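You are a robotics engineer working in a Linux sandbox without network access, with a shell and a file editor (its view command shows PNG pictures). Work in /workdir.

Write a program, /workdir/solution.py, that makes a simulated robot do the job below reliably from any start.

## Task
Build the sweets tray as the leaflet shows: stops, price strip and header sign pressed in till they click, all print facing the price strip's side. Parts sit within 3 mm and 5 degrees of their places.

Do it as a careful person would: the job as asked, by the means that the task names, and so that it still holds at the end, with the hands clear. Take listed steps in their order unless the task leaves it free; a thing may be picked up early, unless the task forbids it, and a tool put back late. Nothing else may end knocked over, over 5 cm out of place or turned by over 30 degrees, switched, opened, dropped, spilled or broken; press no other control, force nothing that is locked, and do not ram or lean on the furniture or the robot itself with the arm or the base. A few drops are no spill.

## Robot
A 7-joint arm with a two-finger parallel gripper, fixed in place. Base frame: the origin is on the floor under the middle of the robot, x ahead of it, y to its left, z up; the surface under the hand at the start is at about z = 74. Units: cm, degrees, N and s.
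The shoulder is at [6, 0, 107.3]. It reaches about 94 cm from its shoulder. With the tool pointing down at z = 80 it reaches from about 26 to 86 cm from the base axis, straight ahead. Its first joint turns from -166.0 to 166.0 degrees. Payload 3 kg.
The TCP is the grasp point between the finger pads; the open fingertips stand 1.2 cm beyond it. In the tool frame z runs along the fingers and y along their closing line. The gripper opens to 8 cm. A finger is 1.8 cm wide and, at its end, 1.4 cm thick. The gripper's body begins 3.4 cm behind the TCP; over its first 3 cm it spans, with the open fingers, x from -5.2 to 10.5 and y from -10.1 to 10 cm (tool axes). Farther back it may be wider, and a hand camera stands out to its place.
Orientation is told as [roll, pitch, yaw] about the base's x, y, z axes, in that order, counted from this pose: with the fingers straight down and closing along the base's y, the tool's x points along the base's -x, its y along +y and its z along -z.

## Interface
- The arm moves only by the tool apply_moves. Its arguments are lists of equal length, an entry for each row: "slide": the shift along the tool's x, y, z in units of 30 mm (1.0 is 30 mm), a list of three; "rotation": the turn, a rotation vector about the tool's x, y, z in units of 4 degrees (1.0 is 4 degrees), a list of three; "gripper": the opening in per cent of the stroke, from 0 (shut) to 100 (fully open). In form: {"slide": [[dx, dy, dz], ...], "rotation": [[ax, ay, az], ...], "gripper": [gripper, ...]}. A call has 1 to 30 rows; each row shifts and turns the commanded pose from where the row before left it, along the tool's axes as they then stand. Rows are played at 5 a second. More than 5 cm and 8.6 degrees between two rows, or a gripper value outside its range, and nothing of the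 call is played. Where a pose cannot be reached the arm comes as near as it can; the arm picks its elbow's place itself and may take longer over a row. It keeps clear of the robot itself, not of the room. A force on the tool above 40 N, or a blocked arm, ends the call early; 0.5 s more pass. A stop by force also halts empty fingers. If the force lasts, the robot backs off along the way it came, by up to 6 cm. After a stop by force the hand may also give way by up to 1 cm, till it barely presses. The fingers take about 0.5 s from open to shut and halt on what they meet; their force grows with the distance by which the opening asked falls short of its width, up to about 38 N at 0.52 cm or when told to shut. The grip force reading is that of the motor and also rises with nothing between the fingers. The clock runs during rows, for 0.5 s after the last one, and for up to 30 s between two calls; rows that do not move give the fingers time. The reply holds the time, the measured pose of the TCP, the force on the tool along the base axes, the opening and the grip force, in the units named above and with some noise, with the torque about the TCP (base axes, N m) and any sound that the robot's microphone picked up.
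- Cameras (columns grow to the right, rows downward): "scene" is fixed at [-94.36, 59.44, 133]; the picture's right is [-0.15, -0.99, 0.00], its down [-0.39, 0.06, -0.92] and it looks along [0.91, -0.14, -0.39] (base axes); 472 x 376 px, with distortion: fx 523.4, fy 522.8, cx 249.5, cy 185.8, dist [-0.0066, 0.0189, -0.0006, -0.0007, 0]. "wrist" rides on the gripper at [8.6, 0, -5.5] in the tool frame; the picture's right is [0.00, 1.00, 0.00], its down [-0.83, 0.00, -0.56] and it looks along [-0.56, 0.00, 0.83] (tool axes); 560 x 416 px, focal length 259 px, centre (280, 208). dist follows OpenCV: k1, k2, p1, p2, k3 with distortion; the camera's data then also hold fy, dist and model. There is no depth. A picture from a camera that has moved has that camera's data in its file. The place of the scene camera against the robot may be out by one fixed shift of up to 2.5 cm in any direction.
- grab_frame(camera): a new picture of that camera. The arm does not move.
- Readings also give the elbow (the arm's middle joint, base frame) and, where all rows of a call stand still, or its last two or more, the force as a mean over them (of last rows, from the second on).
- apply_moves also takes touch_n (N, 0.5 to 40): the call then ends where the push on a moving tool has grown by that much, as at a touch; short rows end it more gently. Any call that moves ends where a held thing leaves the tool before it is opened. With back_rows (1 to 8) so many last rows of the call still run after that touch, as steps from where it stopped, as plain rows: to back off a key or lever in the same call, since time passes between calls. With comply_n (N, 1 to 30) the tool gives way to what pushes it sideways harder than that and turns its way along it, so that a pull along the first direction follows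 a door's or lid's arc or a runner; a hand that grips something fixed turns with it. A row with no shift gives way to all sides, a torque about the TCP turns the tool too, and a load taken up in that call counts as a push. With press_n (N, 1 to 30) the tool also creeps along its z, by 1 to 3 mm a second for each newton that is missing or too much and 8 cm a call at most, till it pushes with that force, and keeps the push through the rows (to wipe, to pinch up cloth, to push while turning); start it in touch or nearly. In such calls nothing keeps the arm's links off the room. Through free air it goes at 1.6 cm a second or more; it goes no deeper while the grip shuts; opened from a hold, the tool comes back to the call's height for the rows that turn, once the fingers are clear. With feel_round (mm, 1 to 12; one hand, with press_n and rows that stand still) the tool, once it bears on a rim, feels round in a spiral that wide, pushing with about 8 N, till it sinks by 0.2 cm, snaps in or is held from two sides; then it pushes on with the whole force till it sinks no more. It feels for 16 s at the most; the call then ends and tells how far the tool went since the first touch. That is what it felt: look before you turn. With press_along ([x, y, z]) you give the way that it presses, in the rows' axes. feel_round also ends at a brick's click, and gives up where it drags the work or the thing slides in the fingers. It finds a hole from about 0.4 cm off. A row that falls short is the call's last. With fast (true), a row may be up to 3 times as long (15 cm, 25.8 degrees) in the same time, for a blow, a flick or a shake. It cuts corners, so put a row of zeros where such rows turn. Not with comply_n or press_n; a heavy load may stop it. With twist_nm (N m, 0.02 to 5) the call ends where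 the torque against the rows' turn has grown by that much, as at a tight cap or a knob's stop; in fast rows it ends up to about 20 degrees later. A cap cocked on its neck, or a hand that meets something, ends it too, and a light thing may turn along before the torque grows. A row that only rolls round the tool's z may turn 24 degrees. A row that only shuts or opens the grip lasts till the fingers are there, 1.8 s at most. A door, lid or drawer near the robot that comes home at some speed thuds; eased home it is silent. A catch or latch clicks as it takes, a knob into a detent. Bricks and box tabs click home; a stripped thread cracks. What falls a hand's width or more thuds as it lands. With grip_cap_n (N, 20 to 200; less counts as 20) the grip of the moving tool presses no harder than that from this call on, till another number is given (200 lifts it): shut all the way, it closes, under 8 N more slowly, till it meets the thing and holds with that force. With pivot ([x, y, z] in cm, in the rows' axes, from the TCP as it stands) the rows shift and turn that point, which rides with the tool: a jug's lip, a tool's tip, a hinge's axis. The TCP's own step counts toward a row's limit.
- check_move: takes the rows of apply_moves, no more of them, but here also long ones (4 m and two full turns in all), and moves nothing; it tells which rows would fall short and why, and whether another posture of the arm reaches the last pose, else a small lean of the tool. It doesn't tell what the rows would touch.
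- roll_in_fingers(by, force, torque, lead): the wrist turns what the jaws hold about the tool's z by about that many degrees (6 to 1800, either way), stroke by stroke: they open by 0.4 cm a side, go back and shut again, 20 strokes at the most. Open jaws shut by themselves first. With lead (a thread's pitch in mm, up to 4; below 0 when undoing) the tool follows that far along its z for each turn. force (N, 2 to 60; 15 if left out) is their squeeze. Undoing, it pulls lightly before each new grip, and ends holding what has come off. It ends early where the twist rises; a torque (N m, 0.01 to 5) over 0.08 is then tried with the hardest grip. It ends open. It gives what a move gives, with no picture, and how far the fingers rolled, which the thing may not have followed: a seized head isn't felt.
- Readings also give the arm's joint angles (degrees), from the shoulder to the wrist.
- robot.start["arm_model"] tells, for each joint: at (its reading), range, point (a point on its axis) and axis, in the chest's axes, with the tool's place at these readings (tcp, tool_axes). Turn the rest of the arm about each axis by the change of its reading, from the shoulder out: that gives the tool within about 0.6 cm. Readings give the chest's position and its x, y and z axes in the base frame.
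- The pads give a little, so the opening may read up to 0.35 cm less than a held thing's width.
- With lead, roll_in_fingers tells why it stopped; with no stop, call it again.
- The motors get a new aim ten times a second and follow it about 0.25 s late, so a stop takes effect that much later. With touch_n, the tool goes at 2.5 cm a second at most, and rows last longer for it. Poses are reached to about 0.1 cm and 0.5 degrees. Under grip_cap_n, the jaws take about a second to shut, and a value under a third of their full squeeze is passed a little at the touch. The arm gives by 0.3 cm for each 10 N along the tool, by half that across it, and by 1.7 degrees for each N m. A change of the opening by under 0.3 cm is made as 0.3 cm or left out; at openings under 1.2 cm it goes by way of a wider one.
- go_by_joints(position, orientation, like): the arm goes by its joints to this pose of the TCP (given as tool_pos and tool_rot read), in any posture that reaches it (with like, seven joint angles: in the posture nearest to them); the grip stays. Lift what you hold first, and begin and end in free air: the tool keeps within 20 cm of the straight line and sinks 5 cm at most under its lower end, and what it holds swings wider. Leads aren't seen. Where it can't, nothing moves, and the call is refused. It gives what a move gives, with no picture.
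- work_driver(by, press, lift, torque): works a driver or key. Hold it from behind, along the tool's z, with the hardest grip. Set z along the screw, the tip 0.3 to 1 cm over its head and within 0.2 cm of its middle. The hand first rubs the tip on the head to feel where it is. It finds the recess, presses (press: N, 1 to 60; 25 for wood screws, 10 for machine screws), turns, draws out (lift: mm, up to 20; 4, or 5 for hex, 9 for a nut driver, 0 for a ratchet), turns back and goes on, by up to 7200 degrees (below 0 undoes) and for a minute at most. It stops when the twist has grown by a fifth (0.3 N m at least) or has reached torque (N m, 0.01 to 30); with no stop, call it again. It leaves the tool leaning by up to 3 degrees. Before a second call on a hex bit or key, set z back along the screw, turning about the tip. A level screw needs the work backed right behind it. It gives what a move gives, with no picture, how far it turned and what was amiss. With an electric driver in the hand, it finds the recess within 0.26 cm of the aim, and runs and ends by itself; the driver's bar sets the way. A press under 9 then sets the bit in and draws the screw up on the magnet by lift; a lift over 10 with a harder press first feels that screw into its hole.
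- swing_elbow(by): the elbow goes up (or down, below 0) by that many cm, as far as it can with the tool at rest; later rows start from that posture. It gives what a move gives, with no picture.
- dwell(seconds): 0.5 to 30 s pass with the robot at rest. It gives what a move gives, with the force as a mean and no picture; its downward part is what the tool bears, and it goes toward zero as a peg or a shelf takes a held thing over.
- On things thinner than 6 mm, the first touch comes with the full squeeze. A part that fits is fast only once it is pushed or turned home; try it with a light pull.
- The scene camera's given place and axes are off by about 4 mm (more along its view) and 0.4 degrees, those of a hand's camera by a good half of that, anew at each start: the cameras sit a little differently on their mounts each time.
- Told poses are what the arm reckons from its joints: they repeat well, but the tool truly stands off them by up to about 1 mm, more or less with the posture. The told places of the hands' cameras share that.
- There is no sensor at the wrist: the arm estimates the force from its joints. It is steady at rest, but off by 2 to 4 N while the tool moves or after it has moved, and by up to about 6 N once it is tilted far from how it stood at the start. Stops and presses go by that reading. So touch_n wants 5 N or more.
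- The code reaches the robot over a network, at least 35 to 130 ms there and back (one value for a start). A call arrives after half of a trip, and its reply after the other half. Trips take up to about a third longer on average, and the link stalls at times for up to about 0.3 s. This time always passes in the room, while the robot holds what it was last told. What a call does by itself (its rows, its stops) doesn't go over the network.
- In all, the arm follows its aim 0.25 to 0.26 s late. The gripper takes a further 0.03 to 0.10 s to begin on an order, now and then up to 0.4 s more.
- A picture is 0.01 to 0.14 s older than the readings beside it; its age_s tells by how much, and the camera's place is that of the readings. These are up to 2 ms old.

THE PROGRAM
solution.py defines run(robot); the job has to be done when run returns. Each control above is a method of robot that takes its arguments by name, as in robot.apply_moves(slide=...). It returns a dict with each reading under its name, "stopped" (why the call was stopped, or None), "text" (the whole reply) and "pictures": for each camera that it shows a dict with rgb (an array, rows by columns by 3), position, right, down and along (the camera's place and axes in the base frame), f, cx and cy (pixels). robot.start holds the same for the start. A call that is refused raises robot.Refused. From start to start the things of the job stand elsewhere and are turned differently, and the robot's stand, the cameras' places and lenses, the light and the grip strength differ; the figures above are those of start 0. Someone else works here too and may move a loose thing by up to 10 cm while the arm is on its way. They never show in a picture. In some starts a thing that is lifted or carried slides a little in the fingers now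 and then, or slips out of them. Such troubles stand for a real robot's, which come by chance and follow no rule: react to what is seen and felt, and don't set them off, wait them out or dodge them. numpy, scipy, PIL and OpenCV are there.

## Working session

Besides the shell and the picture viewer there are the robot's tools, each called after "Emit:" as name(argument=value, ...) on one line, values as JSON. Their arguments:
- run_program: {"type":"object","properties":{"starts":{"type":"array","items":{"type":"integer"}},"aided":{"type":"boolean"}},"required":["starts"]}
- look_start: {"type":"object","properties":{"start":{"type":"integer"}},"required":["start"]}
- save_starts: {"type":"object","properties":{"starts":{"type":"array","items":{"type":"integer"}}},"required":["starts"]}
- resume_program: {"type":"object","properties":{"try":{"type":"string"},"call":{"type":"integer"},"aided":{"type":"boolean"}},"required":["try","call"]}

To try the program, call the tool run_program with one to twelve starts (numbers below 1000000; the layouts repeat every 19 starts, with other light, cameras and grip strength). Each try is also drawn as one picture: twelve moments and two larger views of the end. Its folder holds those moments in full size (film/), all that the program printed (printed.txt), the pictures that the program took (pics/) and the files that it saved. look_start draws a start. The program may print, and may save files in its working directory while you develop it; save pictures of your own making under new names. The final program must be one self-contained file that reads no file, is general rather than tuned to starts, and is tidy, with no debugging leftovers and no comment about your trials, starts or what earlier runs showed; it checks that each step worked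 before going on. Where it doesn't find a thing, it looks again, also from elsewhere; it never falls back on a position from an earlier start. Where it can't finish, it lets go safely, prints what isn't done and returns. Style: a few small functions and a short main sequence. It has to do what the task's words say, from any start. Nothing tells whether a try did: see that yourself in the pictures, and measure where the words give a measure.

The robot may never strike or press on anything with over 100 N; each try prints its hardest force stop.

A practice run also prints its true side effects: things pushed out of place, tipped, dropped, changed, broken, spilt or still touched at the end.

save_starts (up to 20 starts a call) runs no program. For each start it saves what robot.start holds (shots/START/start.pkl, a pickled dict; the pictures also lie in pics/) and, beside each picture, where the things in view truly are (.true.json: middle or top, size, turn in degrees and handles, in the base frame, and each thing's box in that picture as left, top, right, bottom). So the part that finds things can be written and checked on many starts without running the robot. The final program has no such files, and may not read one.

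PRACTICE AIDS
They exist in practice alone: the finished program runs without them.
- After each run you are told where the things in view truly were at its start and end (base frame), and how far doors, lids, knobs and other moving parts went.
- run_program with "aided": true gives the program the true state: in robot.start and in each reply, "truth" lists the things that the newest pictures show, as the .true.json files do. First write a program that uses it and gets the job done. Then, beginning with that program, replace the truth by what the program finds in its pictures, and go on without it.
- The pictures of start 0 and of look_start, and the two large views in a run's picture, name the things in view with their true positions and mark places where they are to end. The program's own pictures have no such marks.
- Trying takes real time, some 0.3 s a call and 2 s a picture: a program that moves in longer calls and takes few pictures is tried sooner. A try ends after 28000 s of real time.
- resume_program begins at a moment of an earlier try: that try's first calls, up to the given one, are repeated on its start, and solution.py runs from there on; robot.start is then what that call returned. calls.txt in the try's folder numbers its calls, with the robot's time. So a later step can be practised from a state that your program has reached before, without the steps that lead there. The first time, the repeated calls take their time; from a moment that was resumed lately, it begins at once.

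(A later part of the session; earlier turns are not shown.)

```bash
cd /workdir && cat src/c_arm.py src/d_plan.py
```

```text
# ---------------------------------------------------------------- the arm

DOWN = np.diag([-1.0, 1.0, -1.0, 1.0])
SHOULDER = np.array([6.0, 0.0, 0.0])
TOUCH, FIRM = 7, 15
STRIDE = 1.5


def pose_from(place):
    """The tool's pose at (bearing, radius, height, lean, side lean, spin) round the shoulder."""
    bearing, radius, height, lean, side_lean, spin = place
    return (shift(SHOULDER) @ turn(Z, bearing) @ shift(radius, 0, height)
            @ turn([side_lean, -lean, 0]) @ turn(Z, spin) @ DOWN)


def place_from(poses):
    """The reverse of pose_from, with the spin in the range of the last joint."""
    x, y, height = np.moveaxis(poses[..., :3, 3] - SHOULDER, -1, 0)
    bearing = np.arctan2(y, x)
    rest = Rotation.from_rotvec(-bearing[..., None] * Z) * Rotation.from_matrix((poses @ DOWN)[..., :3, :3])
    _, _, qz, qw = np.moveaxis(rest.as_quat(), -1, 0)
    spin = (np.degrees(2 * np.arctan2(qz, qw)) + 135) % 360 - 135
    swing = (rest * Rotation.from_rotvec(-spin[..., None] * Z, degrees=True)).as_rotvec(degrees=True)
    return np.stack([np.degrees(bearing), np.hypot(x, y), height, -swing[..., 1], swing[..., 0], spin], -1)


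def line(a, b, step=1.0):
    """Poses along the straight way from a to b, without a."""
    distance, angle = apart(a, b)
    count = int(max(distance, angle / 2) / step) + 1
    return [shift((b - a)[:3, 3] * k / count) @ a @ turn(rotvec(inv(a) @ b), k / count)
            for k in range(1, count + 1)]


def sweep(a, b, inward, upright):
    """Poses along the way round the shoulder from a to b, bent inward by so many cm and perhaps upright half way."""
    start, end = place_from(a), place_from(b)
    bend = np.r_[0, inward, 0, upright * (start + end)[3:5] / 2, 0]
    change = np.abs(end - start) + 2.5 * np.abs(bend)
    length = max(np.hypot(change[0] * 1.3, change[1]), change[[0, 3, 4, 5]].sum() / 2)
    return np.array([pose_from(start + (end - start) * part - bend * np.sin(np.pi * part))
                     for part in np.linspace(0, 1, int(length / STRIDE) + 2)])


class Joints:
    """The arm's kinematics, for many poses at once."""

    def __init__(self, start):
        model, chest = start["arm_model"], np.array(start["chest position"])
        self.zero, self.points = np.array(model["at"]), np.array(model["point"]) + chest
        self.axes, (self.low, self.high) = unit(np.array(model["axis"])), np.array(model["range"]).T
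        self.tool = shift(model["tcp"] + chest)
        self.tool[:3, :3] = Rotation.from_matrix(np.array(model["tool_axes"]).T).as_matrix()

    def forward(self, angles):
        """The tool's poses, and a point on each joint's axis and its direction."""
        chain, points, axes = np.tile(np.eye(4), (len(angles), 1, 1)), [], []
        for point, axis, change in zip(self.points, self.axes, (angles - self.zero).T):
            points.append(chain[:, :3, :3] @ point + chain[:, :3, 3])
            axes.append(chain[:, :3, :3] @ axis)
            link = np.tile(np.eye(4), (len(angles), 1, 1))
            link[:, :3, :3] = Rotation.from_rotvec(change[:, None] * axis, degrees=True).as_matrix()
            link[:, :3, 3] = point - link[:, :3, :3] @ point
            chain = chain @ link
        return chain @ self.tool, np.stack(points, 1), np.stack(axes, 1)

    def solve(self, poses):
        """Joint angles with the elbow up, and whether they reach the poses."""
        bearing, radius, _, _, _, spin = place_from(poses).T
        angles = np.tile([0.0, 20.0, 0.0, 110.0, 0.0, 45.0, 0.0], (len(poses), 1))
        angles[:, 0], angles[:, 3], angles[:, 6] = bearing, 190 - 1.6 * radius, -spin
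        weights = np.array([1, 1, 0.3, 1, 1, 1, 1])
        for _ in range(16):
            tool, points, axes = self.forward(angles)
            error = np.c_[(poses - tool)[:, :3, 3] / 30, np.radians(rotvec(poses @ inv(tool)))]
            jacobian = np.concatenate([np.cross(axes, tool[:, None, :3, 3] - points) / 30, axes], 2) * weights[:, None]
            gram = jacobian.swapaxes(1, 2) @ jacobian + 1e-3 * np.eye(6)
            step = np.degrees(jacobian @ np.linalg.solve(gram, error[..., None]))[..., 0] * weights
            angles += step / np.maximum(1, np.abs(step).max(1, keepdims=True) / 25)
        return angles, np.abs(error).max(1) < 2e-3

    def slack(self, poses):
        """By how many degrees each pose stays clear of the joints' limits and of a flat wrist or elbow."""
        angles, reached = self.solve(np.array(poses))
        low = np.maximum(self.low + 3, [-999, -999, -999, 30, -120, 8, -999])
        high = np.minimum(self.high - 3, [999, 999, 999, 999, 120, 999, 999])
        return np.where(reached, np.minimum(angles - low, high - angles).min(1), -99)


class Arm:
    """Plays tool poses as rows and keeps the newest readings."""

    def __init__(self, robot):
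        self.robot, self.reading, self.opening, self.clicks = robot, robot.start, 8.0, 0

    @property
    def pose(self):
        pose = shift(self.reading["tool_pos"])
        pose[:3, :3] = Rotation.from_euler("xyz", self.reading["tool_rot"], degrees=True).as_matrix()
        return pose @ DOWN

    @property
    def width(self):
        return self.reading["width"]

    def call(self, control, **arguments):
        try:
            self.reading = {**self.reading, **getattr(self.robot, control)(**arguments)}
        except self.robot.Refused as refusal:
            raise Trouble(f"{control} was refused: {refusal}")
        self.clicks += any(sound in self.reading["text"].partition("heard")[2] for sound in ("snap", "click"))

    def play(self, poses, **options):
        """Runs through the poses, a row for each. Tells why it stopped early, if it did."""
        steps = [inv(a) @ b for a, b in zip([self.pose] + poses, poses)]
        for first in range(0, len(steps), 30):
            rows = steps[first:first + 30]
            self.call("apply_moves", slide=[(row[:3, 3] / 3).tolist() for row in rows],
                      rotation=[(rotvec(row) / 4).tolist() for row in rows],
                      gripper=[float(np.clip(self.opening / 8 * 100, 0, 100))] * len(rows), **options)
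            if self.reading["stopped"]:
                return self.reading["stopped"]
        return None

    def follow(self, poses, pace=4.0, **options):
        """Follows a close-set way at up to pace cm a row, with a soft start and end."""
        poses = [self.pose] + poses
        gaps = [apart(a, b) for a, b in zip(poses, poses[1:])]
        run = np.cumsum([0] + [max(distance / pace, angle / 7.5) + 1e-6 for distance, angle in gaps])
        speeds = np.minimum(1, 0.4 * np.arange(1, int(run[-1] + 3) + 1))
        marks = np.cumsum(np.minimum(speeds, speeds[::-1]))
        rows = []
        for index in np.interp(marks * run[-1] / marks[-1], run, np.arange(len(run))):
            k = min(int(index), len(poses) - 2)
            a, b, part = poses[k], poses[k + 1], index - k
            rows.append(shift((b - a)[:3, 3] * part) @ a @ turn(rotvec(inv(a) @ b), part))
        return self.play(rows + rows[-1:], **options)

    def go(self, goal, pace=2.0, **options):
        return self.follow(line(self.pose, goal), pace, **options)

    def lift(self, height, pace=2.0, **options):
        return self.go(shift(0, 0, height) @ self.pose, pace, **options)

    def feel(self, waypoints, pace=0.5, touch=TOUCH):
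        """Feels its way through the poses, with a rest at each. Tells whether it met something."""
        rows = [row for a, b in zip([self.pose] + waypoints, waypoints) for row in line(a, b, pace) + [b]]
        return bool(self.play(rows, touch_n=touch))

    def lower(self, goal, *onward, **options):
        """Gets exactly above the goal, then feels its way down to it and onward."""
        return self.feel([shift(0, 0, (self.pose - goal)[2, 3]) @ goal, goal, *onward], **options)

    def aim(self, goal, point):
        """Goes to the goal; what the wrist then still lacks of its turn is made up for at a point of the tool."""
        for _ in range(3):
            if abs(rotvec(goal @ inv(self.pose))[2]) > 0.22:
                self.play([goal] * 2)
        return shift(apply(goal, point) - apply(self.pose, point)) @ self.pose

    def feel_round(self):
        """Searches for a slot with the held part, which bears on its rim."""
        self.play([self.pose] * 4, press_n=FIRM, feel_round=3, press_along=(-self.pose[2, :3]).tolist())
        log('  feel round', self.reading['contact_force'], self.reading['text'].split('\n')[12:])  #dev

    def ease(self):
        """Takes a downward push off the tool."""
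        if self.reading["contact_force"][2] > TOUCH:
            self.lift(0.03 * self.reading["contact_force"][2], 0.3)

    def grip(self, opening):
        self.opening = opening
        self.play([self.pose] * 3)

    @property
    def twist(self):
        """How far the upper arm is rolled out of the posture that the plans count on."""
        return abs(self.reading["joint angles"][2])

    def raise_elbow(self):
        """Undoes the sideways drift of the elbow."""
        for _ in range(3):
            if self.twist > 15:
                self.call("swing_elbow", by=20)

    def take_posture(self, angles):
        """Changes to the posture nearest to these joint angles. The hand needs free air all round."""
        self.call("go_by_joints", position=self.reading["tool_pos"], orientation=self.reading["tool_rot"],
                  like=angles.tolist())


# ---------------------------------------------------------------- grips and room for the hand

TIP = box((-0.95, 0.95), (0, 1.4), (-0.45, 1.22))
STEM = np.r_[box((-0.95, 0.95), (0, 1.4), [-0.45]), box((-1.05, 1.05), (0, 2.55), (-2.2, -3.5))]
CAMERA = np.array([[x, y, z] for x, z in ((9.56, -4.9), (10.96, -6.9), (7.5, -6.2), (9.0, -8.6)) for y in (-2, 2)])
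BODY = Shape([np.r_[box((-2.0, 2.0), (-9.4, 9.4), [-3.4]), box((-2.3, 2.3), (-10.1, 10.1), [-4.3]),
                    box((-3.2, 3.2), (-10.3, 10.3), (-7, -10.5))],
              CAMERA, box((0, 9), (-1.2, 1.2), (-7, -9)), box((-5.3, 0), (-2.5, 2.5), (-4.5, -10.5)),
              np.r_[disc(5.2, 0, 0, -10.5), disc(5.6, 0, 0, -26)]], step=2.0)
JAW = Shape([TIP, STEM], step=1.0)
PAD = box(np.linspace(-0.9, 0.9, 10), [0], np.linspace(-0.5, 1.2, 10))
BACK = shift(0, 0, -6.5)
HOVER = 0.4


def mirrored(places, axis):
    return np.unique(np.r_[places, np.multiply(places, 1 - 2 * axis)] + 0.0, axis=0)


# Where each part can be pinched: the closing axis, the width there, and places for the TCP.
PINCHES = {
    "wide rail": [(Y, 4.1, mirrored(box((2.2, 4.8, 9.2, 11.9), [0], (1.6, 2.0, -0.3)), X)),
                  (Z, 1.58, mirrored(box((2.2, 11.9), (-1.5, 1.5), [0.79]), X))],
    "narrow rail": [(Y, 2.0, mirrored(box((2.2, 4.8, 9.2, 11.9), [0], (2.0, -0.3)), X)),
                    (Z, 1.58, mirrored(box((2.2, 11.9), (-0.9, 0.9), [0.79]), X))],
    "strip": [(Y, 2.2, mirrored(box((0, 3.5, 7, 12.1), [0], (2.1, 2.35, -0.2)), X)),
              (Z, 1.78, mirrored(box((3.5, 11.9), (-0.8, 0.8), [0.89]), X))],
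    "pusher": [(Y, 0.54, box((-1, 0, 1), [3.0], [5.15])), (X, 3.95, box([0], [3.0], (3.2, 4.6))),
               (X, 2.4, np.r_[box([0], (-5.3, -3, -1, 5.6), [1.9]), box([0], (-5.3, 0), [0.5])]),
               (Z, 1.7, box((-0.8, 0.8), (-3.5, -0.5), [0.85]))],
    "divider": [(X, 0.3, mirrored(box([0], (0, 2, 4, 5.4), (4.2, 5.3)), Y)),
                (Z, 0.8, box((-1.93, -1.65, 1.65, 1.93), (-3.3, 0, 3.3), [0.4]))],
    "stop": [(Y, 0.33, box((-1.5, 0, 1.5), [0], [3.6])),
             (X, 5.0, mirrored([[0, 1.33, 3.2], [0, 0.87, 1.0], [0, 1.12, 1.0], [0, 1.26, 2.2], [0, 0, 3.3]], Y))],
    "tag": [(X, 4.6, box([0], (-1.1, 0, 1.1), (0.6, 1.8, 3.2))), (Y, 1.2, box((-1.3, 0, 1.3), [0], (0.6, 1.8, 3.0))),
            (Z, 3.6, box((-1.2, 0, 1.2), (-1.1, 1.1), [1.8]))],
    "header": [(Y, 0.42, np.r_[box((-5, -2.5, 0, 2.5, 5), [0], [9.4]), box((-5.3, 5.3), [0], (4.5, 7))]),
               (Z, 1.4, box((-4.8, 0, 4.8), (-1.85, -1.55, 1.55, 1.85), [0.7]))],
}
SYMMETRIC = ("narrow rail", "divider", "stop", "strip")
SQUARE = (0, 0)
SKEWS = [(side * spin, side * tip) for side in (-1, 1) for spin, tip in ((11, 0), (22, 0), (0, 12), (0, 22), (18, 18))]
NEVER = 1e3
Grips = collections.namedtuple("Grips", "poses widths weakness")
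Move = collections.namedtuple("Move", "cost thing grip skew goal")


def fingers_gap(points, opening):
    """How far points in the tool's frame lie from the fingers."""
    return JAW.distance(np.c_[points[:, 0], np.abs(points[:, 1]) - opening / 2, points[:, 2]]).min(initial=9)


def list_grips(kind):
    """All grips on a kind of part: the tool's poses in the part's frame, the widths, and costs for a weak hold."""
    shape, grips = SHAPES[kind], []
    for axis, width, places in PINCHES[kind]:
        across = turn(np.cross(Y, axis), 90) @ DOWN
        for place, angle in itertools.product(places, range(-176 + 10 * int(axis[2]), 180, 16)):
            for pose in (shift(place) @ turn(axis, angle) @ across @ turn(Z, flip) for flip in (0, 180)):
                pads = [shape.distance(apply(pose, PAD + side * (width / 2 - 0.05) * Y)) < 0 for side in (-1, 1)]
                touch, points = min(pad.mean() for pad in pads), apply(inv(pose), shape.cloud)
                if touch > 0.025 and fingers_gap(points, width + 0.2) > 0.03 and BODY.distance(points).min() > 0.5:
                    lever = np.linalg.norm(((place - shape.middle) * (1 - axis))[:2])
                    grips.append((pose, width, 0.3 / np.sqrt(touch) + 0.2 * lever))
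    return Grips(*map(np.array, zip(*grips)))


def skewed(tools, skew):
    """The tool poses turned about their TCPs by two angles: round the vertical, and along their closing lines."""
    turned, axes = tools.copy(), skew[0] * Z + skew[1] * unit(np.cross(Z, tools[..., :3, 1]))
    turned[..., :3, :3] = Rotation.from_rotvec(axes, degrees=True).as_matrix() @ tools[..., :3, :3]
    return turned


def cloud_of(things):
    return np.concatenate([apply(thing.pose, thing.shape.cloud) for thing in things] + [np.zeros((0, 3))])


def near(points, centre, reach):
    return points[((points - centre) ** 2).sum(1) < reach ** 2]


def heights_of(tools, openings):
    """How high the fingers and the hand's body stay above the table at these tool poses."""
    up, level = tools[:, 2, :3], tools[:, 2, 3] - TABLE
    fingers = (np.c_[up[:, 0], -np.abs(up[:, 1]), up[:, 2]] @ JAW.corners.T).min(1) - np.abs(up[:, 1]) * openings / 2
    return level + fingers, level + (up @ BODY.corners.T).min(1)


def gaps_at(tool, opening, obstacles):
    """How far the fingers and the hand's body stay from the obstacles at a tool pose."""
    points = apply(inv(tool), obstacles)
    points = points[((points > BODY.low - 2) & (points < np.r_[BODY.high[:2], 1.3] + 2)).all(1)]
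    return fingers_gap(near(points, 0, opening / 2 + 6), opening), BODY.distance(points).min(initial=9)


def covered_up(shape, pose, obstacles, depth=0.2):
    """Whether an obstacle is in the way of a part that rises from this pose."""
    points = near(obstacles, apply(pose, shape.middle), shape.radius + 5)
    return any(shape.distance(apply(inv(pose), points - rise * Z)).min(initial=9) < -depth for rise in (0.7, 1.5, 3, 5))


def low_tops(thing):
    """Points well inside those faces of a part that look up and lie close over the table."""
    tops = apply(thing.pose, thing.shape.skin[thing.shape.normals @ thing.pose[2, :3] > 0.9])
    under = apply(inv(thing.pose), tops[:, None] + disc(0.5, 0, 0, -0.12, 6))
    return tops[(tops[:, 2] < TABLE + 2.2) & (thing.shape.distance(under).max(1) < 0)]


def least_opening(width, skew=SQUARE):
    return np.clip(width + (0.6 if skew == SQUARE else 3.2), 1.3, 8.0)


def terrain(obstacles, margin):
    """The height of the table and the obstacles on it over each cell, widened by the margin."""
    heights = np.full(GRID, TABLE, np.float32)
    np.maximum.at(heights, cells_of(obstacles), obstacles[:, 2])
    return cv2.dilate(heights, cv2.getStructuringElement(cv2.MORPH_ELLIPSE, (2 * round(margin / CELL) + 1,) * 2))


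class Planner:
    """Chooses grips that suit both ends of a move, and ways between them."""

    def __init__(self, joints):
        self.joints = joints
        self.grips = {kind: list_grips(kind) for kind in PINCHES}

    def costs(self, tools, openings, obstacles):
        """What each tool pose costs: its lean, and want of room and of reach; NEVER if it cannot be."""
        costs, openings = np.full(len(tools), NEVER), np.broadcast_to(openings, len(tools))
        lean, tilt = np.degrees(np.arccos(np.clip(-tools[:, 2, 2], -1, 1))), np.abs(tools[:, 2, 1])
        fingers, body = heights_of(tools, openings)
        index = np.flatnonzero((lean < 70) & (tilt < 0.75) & (fingers > 0.08) & (body > 0.35))
        if len(index):
            passed = np.r_[tools[index], shift(0, 0, 9) @ tools[index], tools[index] @ BACK]
            slack = self.joints.slack(passed).reshape(3, -1).min(0)
            for k, slack in zip(index[slack > 0], slack[slack > 0]):
                points = near(obstacles, tools[k, :3, 3], 30)
                beside, above = gaps_at(tools[k], openings[k], points)
                if beside > 0.08 and above > 0.35 and min(gaps_at(tools[k] @ BACK, openings[k], points)) > 0.08:
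                    costs[k] = (lean[k] / 25 + max(0, 15 - slack) / 8 + 4 * max(0, 0.7 - beside) + max(0, 1.5 - above))
        return costs

    def grip_costs(self, thing, pose, others, skew=SQUARE):
        """What each grip costs on the thing in this pose. Fingers that come askew turn the part as they shut."""
        grips, obstacles = self.grips[thing.kind], cloud_of(others + [thing] * any(skew))
        if covered_up(thing.shape, pose, cloud_of(t for t in others if not t.seated and t.name != "base")):
            return np.full(len(grips.poses), NEVER)
        tools = skewed(pose @ grips.poses, skew)
        costs = self.costs(tools, least_opening(grips.widths, skew), obstacles) + grips.weakness + np.hypot(*skew) / 10
        for k in np.flatnonzero(costs < NEVER) if any(skew) else ():
            turned, around = tools[k] @ inv(grips.poses[k]), cloud_of(others)
            if (gap_to_table(thing.shape, turned) < -0.25 or covered_up(thing.shape, turned, around, -0.2)
                    or gaps_at(tools[k], least_opening(grips.widths[k]), around)[0] < 0):
                costs[k] = NEVER
        return costs

    def first_move(self, thing, goals, stages, others, skews=(SQUARE,)):
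        """The first move of the cheapest way to one of the goals, by the stages if need be."""
        picks = np.array([self.grip_costs(thing, thing.pose, others, skew) for skew in skews])
        if picks.min() >= NEVER or not goals:
            return Move(NEVER, thing, None, SQUARE, None)
        table = np.array([self.grip_costs(thing, pose, others) for pose in goals + stages])
        hops = np.array([(row + table).min(1) + 3 for row in table])
        rest = np.where(np.arange(len(table)) < len(goals), 0, NEVER)
        for _ in range(3):
            rest = np.minimum(rest, (hops + rest).min(1))
        total = picks.min(0) + table + rest[:, None] + 3
        goal, grip = np.unravel_index(total.argmin(), total.shape)
        return Move(total.min(), thing, grip, skews[picks[:, grip].argmin()], (goals + stages)[goal])

    def shifts_for(self, thing, others, table, ledge):
        """Level shifts that run the part into nothing higher than a ledge, the best for room and reach first."""
        obstacles, shifts = cloud_of(others), []
        for offset in disc(5, 0, 0, 0, 12):
            poses = [shift(offset * part + ledge * Z) @ thing.pose for part in (0, 0.3, 0.6, 1)]
            gaps = [thing.shape.distance(apply(inv(pose), obstacles)).min() for pose in poses]
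            if min(gaps) > min(gaps[0], 0.5) - 0.1 and table[cells_of(disc(4, *(thing.middle + offset)))].all():
                strain = abs(place_from(shift(offset + thing.middle) @ DOWN)[1] - 55) ** 2 / 100
                grip = min(self.grip_costs(thing, shift(offset) @ thing.pose, others).min(), 15)
                shifts.append((grip + strain - min(gaps[-1], 5), offset))
        return [offset for _, offset in sorted(shifts, key=lambda pair: pair[0])]

    def slide_for(self, thing, others, table, push):
        """A pose of the shut fingertips just over the part or, to push it, beside it; and their shift from there."""
        obstacles, bearing = cloud_of(others), place_from(shift(thing.middle) @ DOWN)[0]
        hands = np.array([pose_from([bearing, 0, 0, lean, 0, spin])
                          for lean in (0, 16, 32, 45) for spin in (0, 90, 180, -90)])
        tips = np.r_[TIP, TIP * [1, -1, 1]] @ hands[:, :3, :3].swapaxes(1, 2)
        hands[:, :3, 3] = [-tip[tip[:, 2] < tip[:, 2].min() + 0.1].mean(0) for tip in tips]
        ledges = (0, 0.7, 1.5) if push else (0,)
        for offset in itertools.chain.from_iterable(self.shifts_for(thing, others, table, ledge) for ledge in ledges):
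            points = cloud_of([thing]) - 0.4 * (offset + Z) if push else low_tops(thing) + HOVER * Z
            points = points[::len(points) // 40 + 1]
            tools = np.array([shift(point) @ hand for point in points for hand in hands]).reshape(-1, 4, 4)
            costs = self.costs(tools, 0, cloud_of(others + [thing]))
            costs += np.repeat(np.linalg.norm(points - thing.middle, axis=1), len(hands))
            for tool in tools[np.argsort(costs)[:min(60, (costs < NEVER).sum())]]:
                if self.costs(np.array([shift(offset * part) @ tool for part in (0.5, 1)]), 0, obstacles).max() < NEVER:
                    return tool, offset
        return None

    def way(self, start, goal, opening, obstacles, table, load=None):
        """A free way round the shoulder that ends as low over the goal as is safe.

        A load, given by its points in the tool's frame, is kept low and over bare table where it can be.
        """
        margin, floor, slope, sag = (2.2, TABLE + 13, 0.2, 0) if load is None else (2.0, TABLE, 0.7, 1.2)
        ground, jaw = terrain(obstacles, margin), JAW.cloud + opening / 2 * Y
        carried = np.r_[jaw, jaw * [1, -1, 1]] if load is None else np.r_[jaw, jaw * [1, -1, 1], load]
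        ways = []
        for inward, upright in itertools.product((0, 7, -7, 14, -14, 22), (False, True)):
            tools = sweep(start, goal, inward, upright)
            needs = []
            for points in (carried, BODY.cloud):
                points = points @ tools[:, :3, :3].swapaxes(1, 2) + tools[:, None, :3, 3] * [1, 1, 0]
                needs.append((ground[cells_of(points)] - points[..., 2]).max(1) + margin)
            need = np.max(needs, 0)
            end = max(need[-1], goal[2, 3])
            need[0], need[-1] = max(need[0], start[2, 3]), end
            need[1:-1] = need[1:-1].clip(floor) + sag
            run = np.abs(np.subtract.outer(*[np.arange(len(tools))] * 2)) * STRIDE
            tools[:, 2, 3] = (need - slope * (run - 2.5).clip(0)).max(1)
            cost = len(tools) + 0.15 * (tools[:, 2, 3] - TABLE).sum() + 20 * upright
            if load is not None:
                below = cells_of(tools[:, :3, :3] @ load.mean(0) + tools[:, :3, 3])
                cost += (terrain(obstacles, 4)[below] > TABLE).sum() + 8 * (~table[below]).sum()
            ways.append((cost, tools, shift(0, 0, end - goal[2, 3]) @ goal))
        for _, tools, end in sorted(ways, key=lambda way: way[0]):
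            if self.joints.slack(np.r_[tools[1::2], [end]]).min() > -1:
                return line(start, tools[0]), list(tools[1:]), line(tools[-1], end)
        raise OutOfReach("no free way for the hand")
```

```bash
cd /workdir && cat src/e_bench.py
```

```text
# ---------------------------------------------------------------- keeping track of the table

# The leaflet's steps: for each part its name, its seat's x and y on the base, and its height over the deck.
STEPS = [
    [("wide rail", 0, WIDE_Y, 0), ("narrow rail", 0, NARROW_Y, 0)],
    [("pusher", x, LANE_Y, 0) for x in LANES],
    [("divider", x, LANE_Y, 0) for x in WALLS],
    [("stop", x, STOP_Y, 0.5) for x in LANES],
    [("strip", 0, STRIP_Y, 0)],
    [(f"{colour} tag", x, STRIP_Y, 0.8) for colour, x in zip(("yellow", "green", "blue"), LANES)],
    [("header", 0, HEADER_Y, 0.15)],
]
PLACES = sum(STEPS, [])
CLICKING, LIFTABLE = ("stop", "strip", "header"), ("pusher", "divider", "tag")
RADII = np.linalg.norm(POINTS - SHOULDER[:2], axis=-1)
BEARINGS = np.degrees(np.arctan2(POINTS[..., 1], POINTS[..., 0] - SHOULDER[0]))


def within(radius, point):
    """A mask of the cells round a point."""
    return np.linalg.norm(POINTS - point[:2], axis=-1) < radius


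def seats_of(place):
    """The poses on the base that fill a place."""
    name, x, y, height = place
    return [shift(x, y, DECK + height) @ turn(Z, angle) for angle in ((0, 180) if name in SYMMETRIC else (0,))]


def along_table(thing, pose):
    """The pose nearest to the given one that the thing can get to by sliding and turning on the table."""
    slide = (apply(pose, thing.shape.middle) - thing.middle) * [1, 1, 0]
    return shift(slide) @ about(thing.middle, turn(Z, rotvec(pose @ inv(thing.pose))[2])) @ thing.pose


class Bench:
    """Knows where the things are, and keeps that up to date with the hand camera."""

    def __init__(self, robot):
        self.arm, self.planner = Arm(robot), Planner(Joints(robot.start))
        self.lost = [Thing(name) for name in PAINTS for _ in range(COUNTS.get(name, 1))]
        self.base, self.loose, self.sought, self.table = self.lost[0], [], set(), None
        self.held = self.hold = self.first_hold = self.sure = None

    def things(self, *but):
        return [thing for thing in self.base.group * (self.base not in self.lost) + self.loose if thing not in but]

    def obstacles(self):
        """Points of all things, also of lost ones where they were last."""
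        return cloud_of(self.things() + [part for t in self.lost if t.pose is not None for part in t.group])

    def open(self, places):
        return [place for place in places if place not in [part.seated for part in self.base.riders]]

    def due(self):
        """The open places of the first step that is not done."""
        return next(filter(None, map(self.open, STEPS)), [])

    def seat(self, thing, place, seat):
        self.forget(thing)
        self.base.riders[thing], thing.seated, thing.pose = seat, place, self.base.pose @ seat

    def forget(self, thing):
        self.lost, self.loose = ([other for other in group if other is not thing] for group in (self.lost, self.loose))
        self.base.riders.pop(thing, None)
        self.sought.discard(thing)
        thing.seated = None

    def lose(self, thing):
        log('LOST', thing.name)  #dev
        self.forget(thing)
        self.lost.append(thing)

    def found(self, thing, pose):
        """Notes where a thing is; a part that sits in an open seat counts as seated."""
        self.forget(thing)
        thing.put(pose)
        self.loose += [thing] * (thing is not self.base)
        for place, seat in self.open_seats(thing):
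            if np.less(apart(self.base.pose @ seat, pose), (0.35, 4)).all():
                self.seat(thing, place, seat)
        log('  found', thing.name, told(thing), thing.seated, wrong(thing))  #dev

    def open_seats(self, thing):
        places = self.open(PLACES) if self.base not in self.lost else []
        return [(place, seat) for place in places if place[0] == thing.name for seat in seats_of(place)]

    def head_for(self, goal):
        """Moves the hand along a free way to the goal, or as low over it as is safe. Tells whether it got there."""
        load = self.held and apply(self.hold, self.held.shape.cloud[::2])
        up, across, down = self.planner.way(self.arm.pose, goal, self.arm.opening, self.obstacles(), self.table, load)
        log('travel', np.round(place_from(goal)), 'top', round(max(p[2, 3] for p in across) - TABLE, 1), 'end', round(down[-1][2, 3] - goal[2, 3], 1))  #dev
        for poses, pace in ((up, 2.5), (across, 3.5 if self.held else 4.8), (down, 2.5)):
            if np.greater(apart(self.arm.pose, poses[-1]), (0.6, 1.5)).any() and self.arm.follow(poses, pace):
                raise Trouble(f"the arm was stopped on its way ({self.arm.reading['stopped']})")
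        twist = self.arm.twist  #dev
        self.arm.raise_elbow()
        if self.arm.twist > 25 or twist > 50: log('  twist', twist, self.arm.reading['joint angles'])  #dev
        return np.less(apart(self.arm.pose, down[-1]), (1.0, 3)).all()

    def travel(self, goal):
        """Heads for the goal. If the shoulder has turned over, an empty hand first goes up to set that right."""
        arrived = self.head_for(goal)
        if self.arm.twist > 60 and not self.held:
            bearing, *_, spin = place_from(goal)
            self.head_for(pose_from([bearing, 56, 108, 0, 0, spin]))
            self.arm.take_posture(self.planner.joints.solve(self.arm.pose[None])[0][0])
            log('UNTWIST', self.arm.reading['joint angles'], self.arm.reading['text'].split('\n')[12:])  #dev
            arrived = self.head_for(goal)
        if not arrived:
            raise OutOfReach("the arm did not get to its pose")

    def snap(self):
        self.arm.call("grab_frame", camera="wrist")
        view = View(self.arm.reading["pictures"]["wrist"], self.arm.pose, self.arm.width)
        keep(self, self.arm.reading, view)  #dev
        return view

    def visit(self, places):
        """Takes a picture from each of the places (bearing, radius, height, spin) that the hand can get to."""
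        views = []
        for bearing, radius, height, spin in places:
            goal = pose_from([bearing, radius, height, 0, 0, spin])
            with contextlib.suppress(OutOfReach):
                if self.planner.joints.slack([goal])[0] > 0:
                    self.travel(goal)
                    views.append(self.snap())
        return views

    def overview(self, bearings):
        bearings = sorted(bearings, reverse=bool(place_from(self.arm.pose)[0] > np.mean(bearings)))
        return self.visit([(b, 36, 112, 0) for b in bearings] + [(b, 58, 110, 0) for b in bearings[::-1]])

    def circle(self, point, height):
        """Pictures of a point from four sides."""
        bearing, radius = place_from(shift(point) @ DOWN)[:2]
        spins = sorted((-80, 0, 80, 170), reverse=bool(place_from(self.arm.pose)[5] > 45))
        radius = np.clip(radius - 2, 34, 76 - 0.3 * (height - 88))
        return self.visit([(bearing, radius, height, spin) for spin in spins])

    def detect(self, thing, views, area, tumbled=True, strict=False):
        """Looks for a lost thing in the pictures."""
        hints = [self.base.pose @ seat for _, seat in self.open_seats(thing)] + [thing.pose] * (thing.pose is not None)
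        area = area & self.table & ((RADII < 100) | (thing.name == "carton"))
        hints = hints if tumbled and thing.kind in PINCHES else None
        best = views and area.any() and detect(thing, views, self.things(thing), area, hints)
        if best and (borne_out(best) or not strict):
            self.found(thing, best.pose)

    def survey(self):
        """Finds the things and calibrates the camera on them. Parts that are still in doubt then count as lost."""
        views = self.overview(range(-40, 86, 25))
        View.mount, View.wood = np.eye(4), table_tint(views)
        self.table = table_top(views)
        for thing in self.lost[:]:
            self.detect(thing, views, True, tumbled=False)
        if self.base not in self.lost:
            views += self.circle(self.base.middle, 96)
        parts = [thing for thing in self.things() if thing.name not in PATCHES]
        align(parts, views, self.things(), ON_TABLE, np.r_[2 * REACHES, REACHES, REACHES], calibrate=True)
        log('mount', View.mount[:3, 3], rotvec(View.mount))  #dev
        for thing in parts:
            if not borne_out(fit(thing, thing.pose, views, self.things(thing), NUDGED)):
                self.lose(thing)

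    def inspect(self, thing):
        """Finds out from close by, and from all sides, just how a part lies."""
        self.lose(thing)
        views = self.circle(thing.middle, thing.middle[2] + 13)
        self.track(views)
        self.detect(thing, views, within(thing.shape.radius + 4, thing.middle), strict=True)

    def search(self, needed):
        """Looks for the parts that are newly lost or needed now: round where each was last, then everywhere."""
        bearings = [b for b in range(-78, 123, 25) if self.table[(np.abs(BEARINGS - b) < 8) & (RADII < 85)].any()]
        for thing in [t for t in self.lost if t.name in needed or t.name not in PATCHES and t not in self.sought]:
            for wide in (False, True):
                if thing in self.lost and (wide or thing.pose is not None):
                    views = self.overview(bearings) if wide else self.circle(thing.middle, 102)
                    self.track(views)
                    self.detect(thing, views, wide or within(25, thing.middle))
                    if thing not in self.lost and thing is not self.base:
                        self.inspect(thing)
            self.sought.update([thing] * (thing in self.lost))

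    def track(self, views, wanted=None):
        """Updates the things that show well in the pictures; those that are gone count as lost."""
        for thing in self.things(*self.base.riders):
            scene = self.things(thing) + [self.held] * bool(self.held)
            enough = 0.06 if thing is wanted else 0.25
            good = [view for view in views if showing(thing, view, scene + [thing]) > enough]
            if good and thing.name not in PATCHES:
                outcome = fit(thing, thing.pose, good, scene, NUDGED)
                if thing is self.base:
                    steady = fit(thing, thing.pose, good, scene, UNTURNED, REACHES[3:])
                    outcome = steady if steady.edges > outcome.edges - 0.1 else outcome
                note(thing, outcome, showing(thing, good[0], scene + [thing]), thing is wanted)  #dev
                if borne_out(outcome):
                    thing.put(along_table(thing, outcome.pose))
                elif thing is wanted or outcome.paint + outcome.edges < 0.8:
                    self.lose(thing)

    def watch_load(self, view):
        """Fits the held part to the picture, and looks further if it seems to have slid or swung in the fingers."""
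        tool, scene, held = self.arm.pose, self.things(), self.held

        def attempt(drop, angle=None):
            start = shift(0, 0, -drop) @ tool @ self.first_hold
            if angle is not None:
                points = apply(start, held.shape.cloud)
                pinched = points[np.linalg.norm(apply(inv(tool), points)[:, ::2], axis=1).argmin()]
                start = about(pinched, turn(tool[:3, 1], angle)) @ start
            outcome = fit(held, start, [view], scene, IN_HAND if angle is None else SLIPPED, REACHES[2:], tool)
            doubt = 0.05 * (drop > 0) if angle is None else 0.17
            return outcome._replace(score=outcome.exact + outcome.score / 8 - doubt)

        best = first = attempt(0)
        if best.score < 1.1:
            best = best_of([best] + [attempt(drop) for drop in np.arange(0.2, 3, 0.2)])
        if best.score < 0.9:
            angles = np.arange(-8, 9) * 20 / max(held.shape.radius, 4)
            best = best_of([best] + [attempt(drop, angle) for drop in (0, 0.6, 1.2) for angle in angles])
        log('  in hand', offset(tool @ self.first_hold, best.pose, tool), np.array(first[:4]), ('SLID', np.array(best[:4])) if best is not first else '', 'w', self.arm.width, wrong(held, best.pose))  #dev
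        held.pose, self.hold, self.sure = best.pose, inv(tool) @ best.pose, best.score > 0.62
        if best is not first:
            self.first_hold = self.hold

    def look(self, wanted=None):
        """Takes a picture and updates what it shows, also how the held part sits in the hand."""
        view = self.snap()
        if self.held and self.arm.width < 0.1:
            raise Trouble(f"the {self.held.name} slipped out")
        if self.held:
            self.watch_load(view)
        self.track([view], wanted)
        if wanted in self.lost:
            raise Trouble(f"the {wanted.name} is not where it was")
        return view

    def check(self, part, views):
        """Whether the pictures show a seated part in its seat, and the right way round."""
        outcome, turned = (fit(part, part.pose @ turn(Z, angle), views, self.things(part), NUDGED)
                           for angle in (0, 180))
        log('  check', part.name, offset(part.pose, outcome.pose, part.pose), np.array(outcome[:3]), np.array(turned[:3]))  #dev
        backwards = (part.name not in SYMMETRIC and turned.paint > outcome.paint + 0.1
                     and turned.edges > outcome.edges - 0.08)
        return borne_out(outcome) and np.less(apart(outcome.pose, part.pose), (0.3, 4)).all() and not backwards

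    def stages(self, thing, rests):
        """Poses at free spots of the table in which the part could be set down."""
        free = np.ones(GRID, np.uint8)
        free[cells_of(self.obstacles())] = 0
        inside = cv2.distanceTransform(self.table.astype(np.uint8), cv2.DIST_L2, 3) * CELL
        room = np.minimum(cv2.distanceTransform(free, cv2.DIST_L2, 3) * CELL, 2 * (inside - 2)) - thing.shape.radius
        merit = (np.minimum(room, 11) - 0.3 * np.maximum(np.abs(RADII - 58) - 10, 0)
                 - 0.06 * np.linalg.norm(POINTS - thing.middle[:2], axis=-1))
        merit[(room < 1.5) | (np.abs(RADII - 56) > 18)] = -NEVER
        poses = []
        for _ in range(2):
            if merit.max() > -NEVER:
                spot = POINTS[np.unravel_index(merit.argmax(), GRID)]
                merit[within(20, spot)] = -NEVER
                poses += [shift(spot, TABLE) @ turn(Z, yaw) @ rest for yaw in range(0, 360, 45) for rest in rests]
        return poses
```

```bash
cd /workdir && cat src/f_skills.py
```

```text
# ---------------------------------------------------------------- handling the parts

# The strip is let go on its pins, as the fingers find no room lower down.
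LET_GO = {"strip": 0.9}


def widest_opening(bench, thing, tool, least):
    """As wide an opening for the approach as there is room for."""
    obstacles = cloud_of(bench.things(thing))
    return max([least] + [opening for opening in np.minimum(least + np.array([0.4, 0.8, 1.4]), 8.0)
                          if gaps_at(tool, opening, obstacles)[0] > 0.3 and heights_of(tool[None], opening)[0] > 0.08])


def take(bench, move):
    """Pinches a part, checks that it is held, and lifts it."""
    arm, thing = bench.arm, move.thing
    grip, width, _ = (column[move.grip] for column in bench.planner.grips[thing.kind])

    def goal():
        return skewed(thing.pose @ grip, move.skew)

    arm.opening = widest_opening(bench, thing, goal(), least_opening(width, move.skew))
    bench.travel(goal() @ BACK)
    missing = len(bench.lost)
    bench.look(thing)
    if len(bench.lost) > missing:
        raise Trouble(f"the {bench.lost[-1].name} is not where it was")
    if arm.lower(goal() @ BACK, goal()):
        raise Trouble(f"the hand met something on its way to the {thing.name}")
    bench.look(thing)
    off = apart(arm.pose, goal())[0]
    if off > 0.6 or off > 0.17 and arm.feel([goal()]):
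        raise Trouble(f"the fingers are not round the {thing.name}")
    arm.grip(0)
    log('  gripped', arm.width, width, arm.reading['grip_force'], arm.reading['contact_force'], offset(goal(), arm.pose, arm.pose))  #dev
    square = width - 0.45 < arm.width < width + 0.25
    if arm.width < 0.1 or not (square or any(move.skew)):
        bench.lose(thing)
        raise Trouble(f"the fingers missed the {thing.name}")
    miss, hold = inv(arm.pose) @ goal(), inv(arm.pose) @ thing.pose
    if square:
        hold = shift(miss[:3, 3] * [1, 0, 1]) @ turn(Y, rotvec(miss)[1]) @ inv(grip)
    bench.forget(thing)
    bench.held, bench.hold, bench.first_hold = thing, hold, hold
    if arm.lift(1.5, 0.6):
        raise Trouble(f"the {thing.name} did not come up")
    if any(move.skew):
        put_down(bench)
        bench.inspect(thing)


def let_go(bench):
    """Opens the fingers a little and draws them back."""
    arm = bench.arm
    bench.held = None
    arm.ease()
    arm.grip(least_opening(arm.width + 0.1))
    arm.go(arm.pose @ BACK)


def set_down(bench, pose):
    """Stands or lays the held part on the table."""
    thing = bench.held
    bench.travel(shift(0, 0, 2.5) @ pose @ inv(bench.hold))
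    planned = bench.hold
    bench.look()
    if bench.sure and apart(planned, bench.hold)[1] < 5:
        goal = shift(0, 0, -0.1) @ pose @ inv(bench.hold)
    else:
        goal = shift(0, 0, -1.0) @ pose @ inv(planned)
    bench.arm.lower(goal, pace=0.3)
    log('  set down', bool(bench.arm.reading['stopped']), bench.arm.reading['contact_force'], (bench.arm.pose @ bench.hold - pose)[2, 3].round(2))  #dev
    let_go(bench)
    bench.found(thing, pose)
    bench.look(thing)


def slide(bench, thing, push):
    """Draws or pushes a part along with the fingertips, if that can be done, to where it may be pinched."""
    arm = bench.arm
    plan = thing.slides < 6 and bench.planner.slide_for(thing, bench.things(thing), bench.table, push)
    if not plan:
        return False
    (tool, offset), before = plan, thing.middle
    log('PUSH' if push else 'DRAG', thing.name, told(thing), place_from(tool), tool[:3, 3] - thing.middle, offset)  #dev
    thing.slides += 1
    arm.opening = 0
    bench.travel(tool @ BACK)
    bench.look(thing)
    tool = shift(thing.middle - before) @ tool
    if push:
        arm.lower(tool @ BACK, tool, shift(offset) @ tool, pace=0.3)
        log('  pushed', (arm.pose - tool)[:3, 3], arm.reading['contact_force'], arm.reading['text'].split('\n')[12:])  #dev
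    elif arm.lower(tool @ BACK, tool, shift(0, 0, -2.1 * HOVER) @ tool, pace=0.3) and apart(arm.pose, tool)[0] < 1:
        log('  on it', (arm.pose - tool)[:3, 3], arm.reading['contact_force'], arm.reading['text'].split('\n')[12:])  #dev
        pressed = shift(0, 0, -0.11) @ arm.pose
        for start, end in itertools.pairwise(shift(offset * part) @ pressed for part in (0, 0.5, 1)):
            arm.play([start] + line(start, end, 0.1))
            log('  dragged', (arm.pose - tool)[:3, 3], arm.reading['contact_force'], arm.reading['text'].split('\n')[12:])  #dev
    thing.put(shift((arm.pose - tool)[:2, 3], 0) @ thing.pose)
    arm.go(arm.pose @ BACK)
    bench.inspect(thing)
    return True


def put_down(bench):
    """Puts the held part on a free spot, turning it as little as may be."""
    thing, arm = bench.held, bench.arm
    now = thing.pose = arm.pose @ bench.hold
    poses = np.array(bench.stages(thing, thing.shape.rests)).reshape(-1, 4, 4)
    costs = bench.planner.costs(poses @ inv(bench.hold), least_opening(arm.width), bench.obstacles())
    costs += 6 * (1 - poses[:, 2, :3] @ now[2, :3]) + [apart(pose, now)[1] / 180 for pose in poses]
    if costs.min(initial=NEVER) >= NEVER:
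        raise Trouble(f"no spot for the {thing.name}")
    set_down(bench, poses[costs.argmin()])


def press(arm):
    """Pushes straight down, harder each time, till there is a click."""
    clicks = arm.clicks
    for force in (22, 29, 36):
        if arm.clicks == clicks:
            z = arm.pose[2, 3]  #dev
            arm.lift(-1.0 - 0.03 * force, 0.1, touch_n=force)
            log('  press', force, round(arm.pose[2, 3] - z, 2), arm.reading['contact_force'], arm.reading['text'].split('\n')[12:])  #dev
            arm.ease()
    return arm.clicks > clicks


def insert(bench, seat):
    """Lowers the held part into its seat on the tray. Gives how far above it the hand has stopped."""
    arm, thing = bench.arm, bench.held

    def above(height):
        return shift(0, 0, height) @ bench.base.pose @ seat @ inv(bench.hold)

    def look():
        bench.look(bench.base)
        cramped = bench.planner.costs(above(depth)[None], arm.width, cloud_of(bench.things()))[0] >= NEVER
        if not bench.sure or cramped and np.greater(apart(planned, bench.hold), (0.25, 3)).any():
            raise Trouble(f"the {thing.name} has slid too far in the fingers")

    depth, planned = LET_GO.get(thing.kind, 0), bench.hold
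    bench.travel(above(3.8))
    look()
    if arm.lower(above(2.3)):
        raise Trouble(f"something is in the way of the {thing.name}")
    for _ in range(2):
        look()
        start = arm.aim(above(2.3), apply(bench.hold, np.zeros(3)))
        log('  aimed', offset(above(2.3), arm.pose, bench.base.pose @ seat))  #dev
        way_down = 2.3 - depth + 0.15 + apart(inv(planned), inv(bench.hold))[0]
        arm.feel([start, shift(0, 0, -way_down) @ start], pace=0.25, touch=FIRM)
        log('  inserted', 'left', round((arm.pose - above(depth))[2, 3], 2), bool(arm.reading['stopped']), offset(above(depth), arm.pose, bench.base.pose @ seat), arm.reading['contact_force'], arm.reading['text'].split('\n')[12:])  #dev
        if (arm.pose - above(0))[2, 3] > 2.1:
            raise Trouble(f"something lies on the seat of the {thing.name}")
        if arm.width > 0.1 and (arm.pose - above(depth))[2, 3] > 0.5:
            arm.feel_round()
            log('  then left', round((arm.pose - above(depth))[2, 3], 2))  #dev
        left = (arm.pose - above(depth))[2, 3]
        if arm.width < 0.1:
            raise Trouble(f"the {thing.name} slipped out")
        if left < 0.72:
            return left
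        arm.go(above(2.3), 0.6)
    raise Trouble(f"the {thing.name} does not go into its seat")


def seat_part(bench, place, seat):
    """Sets the held part in, presses it if it is to click, and makes sure that it sits."""
    arm, thing, clicks = bench.arm, bench.held, bench.arm.clicks
    left = insert(bench, seat)
    if thing.kind in CLICKING and thing.kind not in LET_GO:
        thing.clicked = arm.clicks > clicks or press(arm)
    let_go(bench)
    bench.seat(thing, place, seat)
    sits = bench.check(thing, [bench.look()]) and left < 0.35
    if not sits and not thing.clicked:
        bench.inspect(thing)


def press_home(bench, thing):
    """Presses a seated part in with the shut fingertips, at its middle and then near its ends."""
    arm = bench.arm
    arm.opening = 0
    for x in (0, -0.78, 0.78, 0):
        def tools():
            top = thing.pose @ shift(x * thing.shape.high[0], 0, thing.shape.high[2] + TIP[:, 2].max())
            return np.array([top @ turn(Z, spin) @ DOWN for spin in (90, -90)])
        side = bench.planner.costs(shift(0, 0, 0.4) @ tools(), 0, bench.obstacles()).argmin()
        bench.travel(shift(0, 0, 4) @ tools()[side])
        bench.look(bench.base)
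        clicks = arm.clicks
        arm.lower(tools()[side], pace=0.3)
        log('  top', round((arm.pose - tools()[side])[2, 3], 2))  #dev
        if (arm.pose - tools()[side])[2, 3] > 0.5:
            arm.lift(6)
            bench.inspect(thing)
            raise Trouble(f"the {thing.name} stands too high")
        thing.clicked = arm.clicks > clicks or press(arm)
        arm.lift(6)
        if thing.clicked:
            return
    print(f"The {thing.name} is down and was pressed hard, but no click was heard.")
    thing.clicked = True


def recover(bench):
    """Frees the hand after a step that failed."""
    arm = bench.arm
    if bench.held:
        arm.grip(0)
    if bench.held and arm.width > 0.1:
        try:
            return put_down(bench)
        except FAULTS:
            log('TROUBLE in recover', traceback.format_exc()[-300:])  #dev
            if bench.held and arm.width > 0.1:
                arm.lower(shift(0, 0, TABLE - arm.pose[2, 3]) @ arm.pose)
    if bench.held:
        bench.held.pose = arm.pose @ bench.hold
        bench.lose(bench.held)
    if bench.held or arm.pose[2, 3] < TABLE + 12:
        let_go(bench)


# ---------------------------------------------------------------- the order of the work

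def goals_for(bench, thing, place):
    """The poses that fill a place or, without a place, those at free spots of the table with the same side up."""
    if place:
        return [shift(0, 0, LET_GO.get(thing.kind, 0)) @ bench.base.pose @ seat for seat in seats_of(place)]
    up = settled(thing.shape, thing.pose)[2, :3]
    return bench.stages(thing, [rest for rest in thing.shape.rests if rest[2, :3] @ up > 0.95])


def can_grip(bench, thing, poses, gone=(), skews=(SQUARE,)):
    """Whether the part could be gripped in one of the poses, if some other parts were gone."""
    return any(bench.planner.grip_costs(thing, pose, bench.things(thing, *gone), skew).min() < NEVER
               for pose in poses for skew in skews)


def best_move(bench, pairs, skews):
    """The cheapest move of a part towards its place: straight there, or else by setting it down for a new grip."""
    for level, limit in enumerate((7, 30, NEVER)):
        moves = []
        for thing, place in pairs:
            rests = thing.shape.rests
            rests = ([], [r for r in rests if max(r[2, 2], r[2, :3] @ thing.pose[2, :3]) > 0.95], rests)[level]
            goals, stages = goals_for(bench, thing, place), bench.stages(thing, rests)
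            moves.append((bench.planner.first_move(thing, goals, stages, bench.things(thing), skews), place))
        move, place = min(moves, key=lambda pair: pair[0].cost)
        if move.cost < limit:
            return move, place
    return None


def clearing_move(bench, thing, place, skews, movable):
    """A move that takes one of the movable parts out of the way of a part or of its place, if that helps."""
    def free(gone):
        return can_grip(bench, thing, [thing.pose], gone, skews) and can_grip(bench, thing, goals, gone)

    def distance(other):
        return min(thing.shape.distance(apply(inv(pose), cloud_of([other]))).min() for pose in [thing.pose] + goals)

    goals = goals_for(bench, thing, place)
    blockers = sorted((other for other in movable if other is not thing and other.kind in PINCHES), key=distance)[:8]
    if free([]) or not free(blockers):
        return None
    for other in sorted(blockers[::-1], key=lambda other: can_grip(bench, other, [other.pose])):
        if free(set(blockers) - {other}):
            blockers.remove(other)
    return best_move(bench, [(other, None) for other in blockers], [SQUARE])


def carry_out(bench, move, place):
    """Takes a part and brings it to its seat, or to a spot on the table. A grip that fails costs more from then on."""
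    thing, grips = move.thing, bench.planner.grips[move.thing.kind]
    seats = zip(seats_of(place), goals_for(bench, thing, place)) if place else []
    seat = next((seat for seat, goal in seats if np.allclose(goal, move.goal)), None)
    log('MOVE', thing.name, told(thing), 'cost', round(move.cost, 1), 'grip', grips.poses[move.grip][:3, 3], grips.widths[move.grip], 'lean', round(np.degrees(np.arccos(np.clip(-(thing.pose @ grips.poses[move.grip])[2, 2], -1, 1)))), 'skew', move.skew, place if seat is not None else ('stage' if place else 'clear', move.goal[2, :3]))  #dev
    upright, weakness = thing.pose[2, 2] > 0.9, grips.weakness[move.grip]
    grips.weakness[move.grip] = 2 * weakness + 0.5
    take(bench, move)
    if bench.held and seat is not None:
        seat_part(bench, place, seat)
    elif bench.held:
        set_down(bench, move.goal)
        if thing.kind == "tag" and not upright:
            bench.inspect(thing)
    grips.weakness[move.grip] = weakness


def next_parts(bench):
    """The parts to go on with, each with its place if that is due. What has fallen on other things goes first."""
    places = {place[0]: place for place in bench.due()[::-1]}
    parts = [thing for thing in bench.loose if thing.kind in PINCHES]
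    fallen = [part for part in parts if np.greater(apart(settled(part.shape, part.pose), part.pose), (0.6, 10)).any()]
    return [(part, places.get(part.name)) for part in fallen or [part for part in parts if part.name in places]]


def advance(bench):
    """Makes one move towards filling the places that are due, by the gentlest means that will do."""
    pairs, liftable = next_parts(bench), [part for part in bench.base.riders if part.kind in LIFTABLE]
    if not pairs:
        raise Trouble(f"the {bench.due()[0][0]} is not to be found")
    for skews, unseat in (([SQUARE], False), (SKEWS, False), ([SQUARE], True)):
        clearing = (clearing_move(bench, *pair, skews, bench.loose + liftable * unseat) for pair in pairs)
        choice = best_move(bench, pairs, skews) or next(filter(None, clearing), None)
        if choice:
            return carry_out(bench, *choice)
        for thing, place in pairs:
            if can_grip(bench, thing, goals_for(bench, thing, place)) and slide(bench, thing, push=unseat):
                return None
    bench.lose(pairs[0][0])
    raise Trouble(f"no way to bring the {pairs[0][0].name} to its seat")


def unclicked(bench):
    return [part for part in bench.base.riders if part.kind in CLICKING and not part.clicked]


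def review(bench):
    """Looks the tray over from all sides, inspects the parts in doubt, and tells whether all are in."""
    views = bench.circle(bench.base.middle, 96)
    bench.track(views)
    bench.sought.clear()
    for part in list(bench.base.riders):
        if not bench.check(part, views) and not part.clicked:
            bench.inspect(part)
    return bool(views) and not (bench.due() or unclicked(bench) or bench.base in bench.lost)


def go_on(bench, stuck):
    """Does the next piece of work; if there is none, or the work is stuck, looks the tray over. Tells if it is done."""
    at_hand = [thing.name for thing in bench.loose]
    bench.search(["base"] + [place[0] for place in bench.due() if place[0] not in at_hand])
    if bench.base in bench.lost:
        raise Trouble("the base is not to be found")
    if stuck or not (bench.due() or unclicked(bench)):
        return review(bench)
    if unclicked(bench):
        press_home(bench, unclicked(bench)[0])
    else:
        advance(bench)
    return False


def build(bench):
    """Goes on till the tray is done, or till too much effort has gone into one part."""
    effort, failures = collections.Counter(), 0
    while effort[len(bench.base.riders)] < 36:
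        effort[len(bench.base.riders)] += 1
        try:
            if go_on(bench, stuck=failures == 3):
                return
            failures = 0
        except FAULTS as fault:
            log('TROUBLE', '' if isinstance(fault, Trouble) else traceback.format_exc(), bench.arm.reading['text'].split('\n')[12:])  #dev
            print(f"Trying again: {fault}.")
            effort[len(bench.base.riders)] += 2
            failures += 1
            recover(bench)
    raise Trouble("the work does not get any further")


def run(robot):
    bench = Bench(robot)
    try:
        bench.survey()
        build(bench)
        print("The tray is built.")
    except FAULTS as fault:
        log(traceback.format_exc())  #dev
        print(f"Stopped: {fault}. Not set in: {[place[0] for place in bench.open(PLACES)]}.",
              f"Not clicked: {[part.name for part in unclicked(bench)]}.")
        with contextlib.suppress(*FAULTS):
            recover(bench)
```

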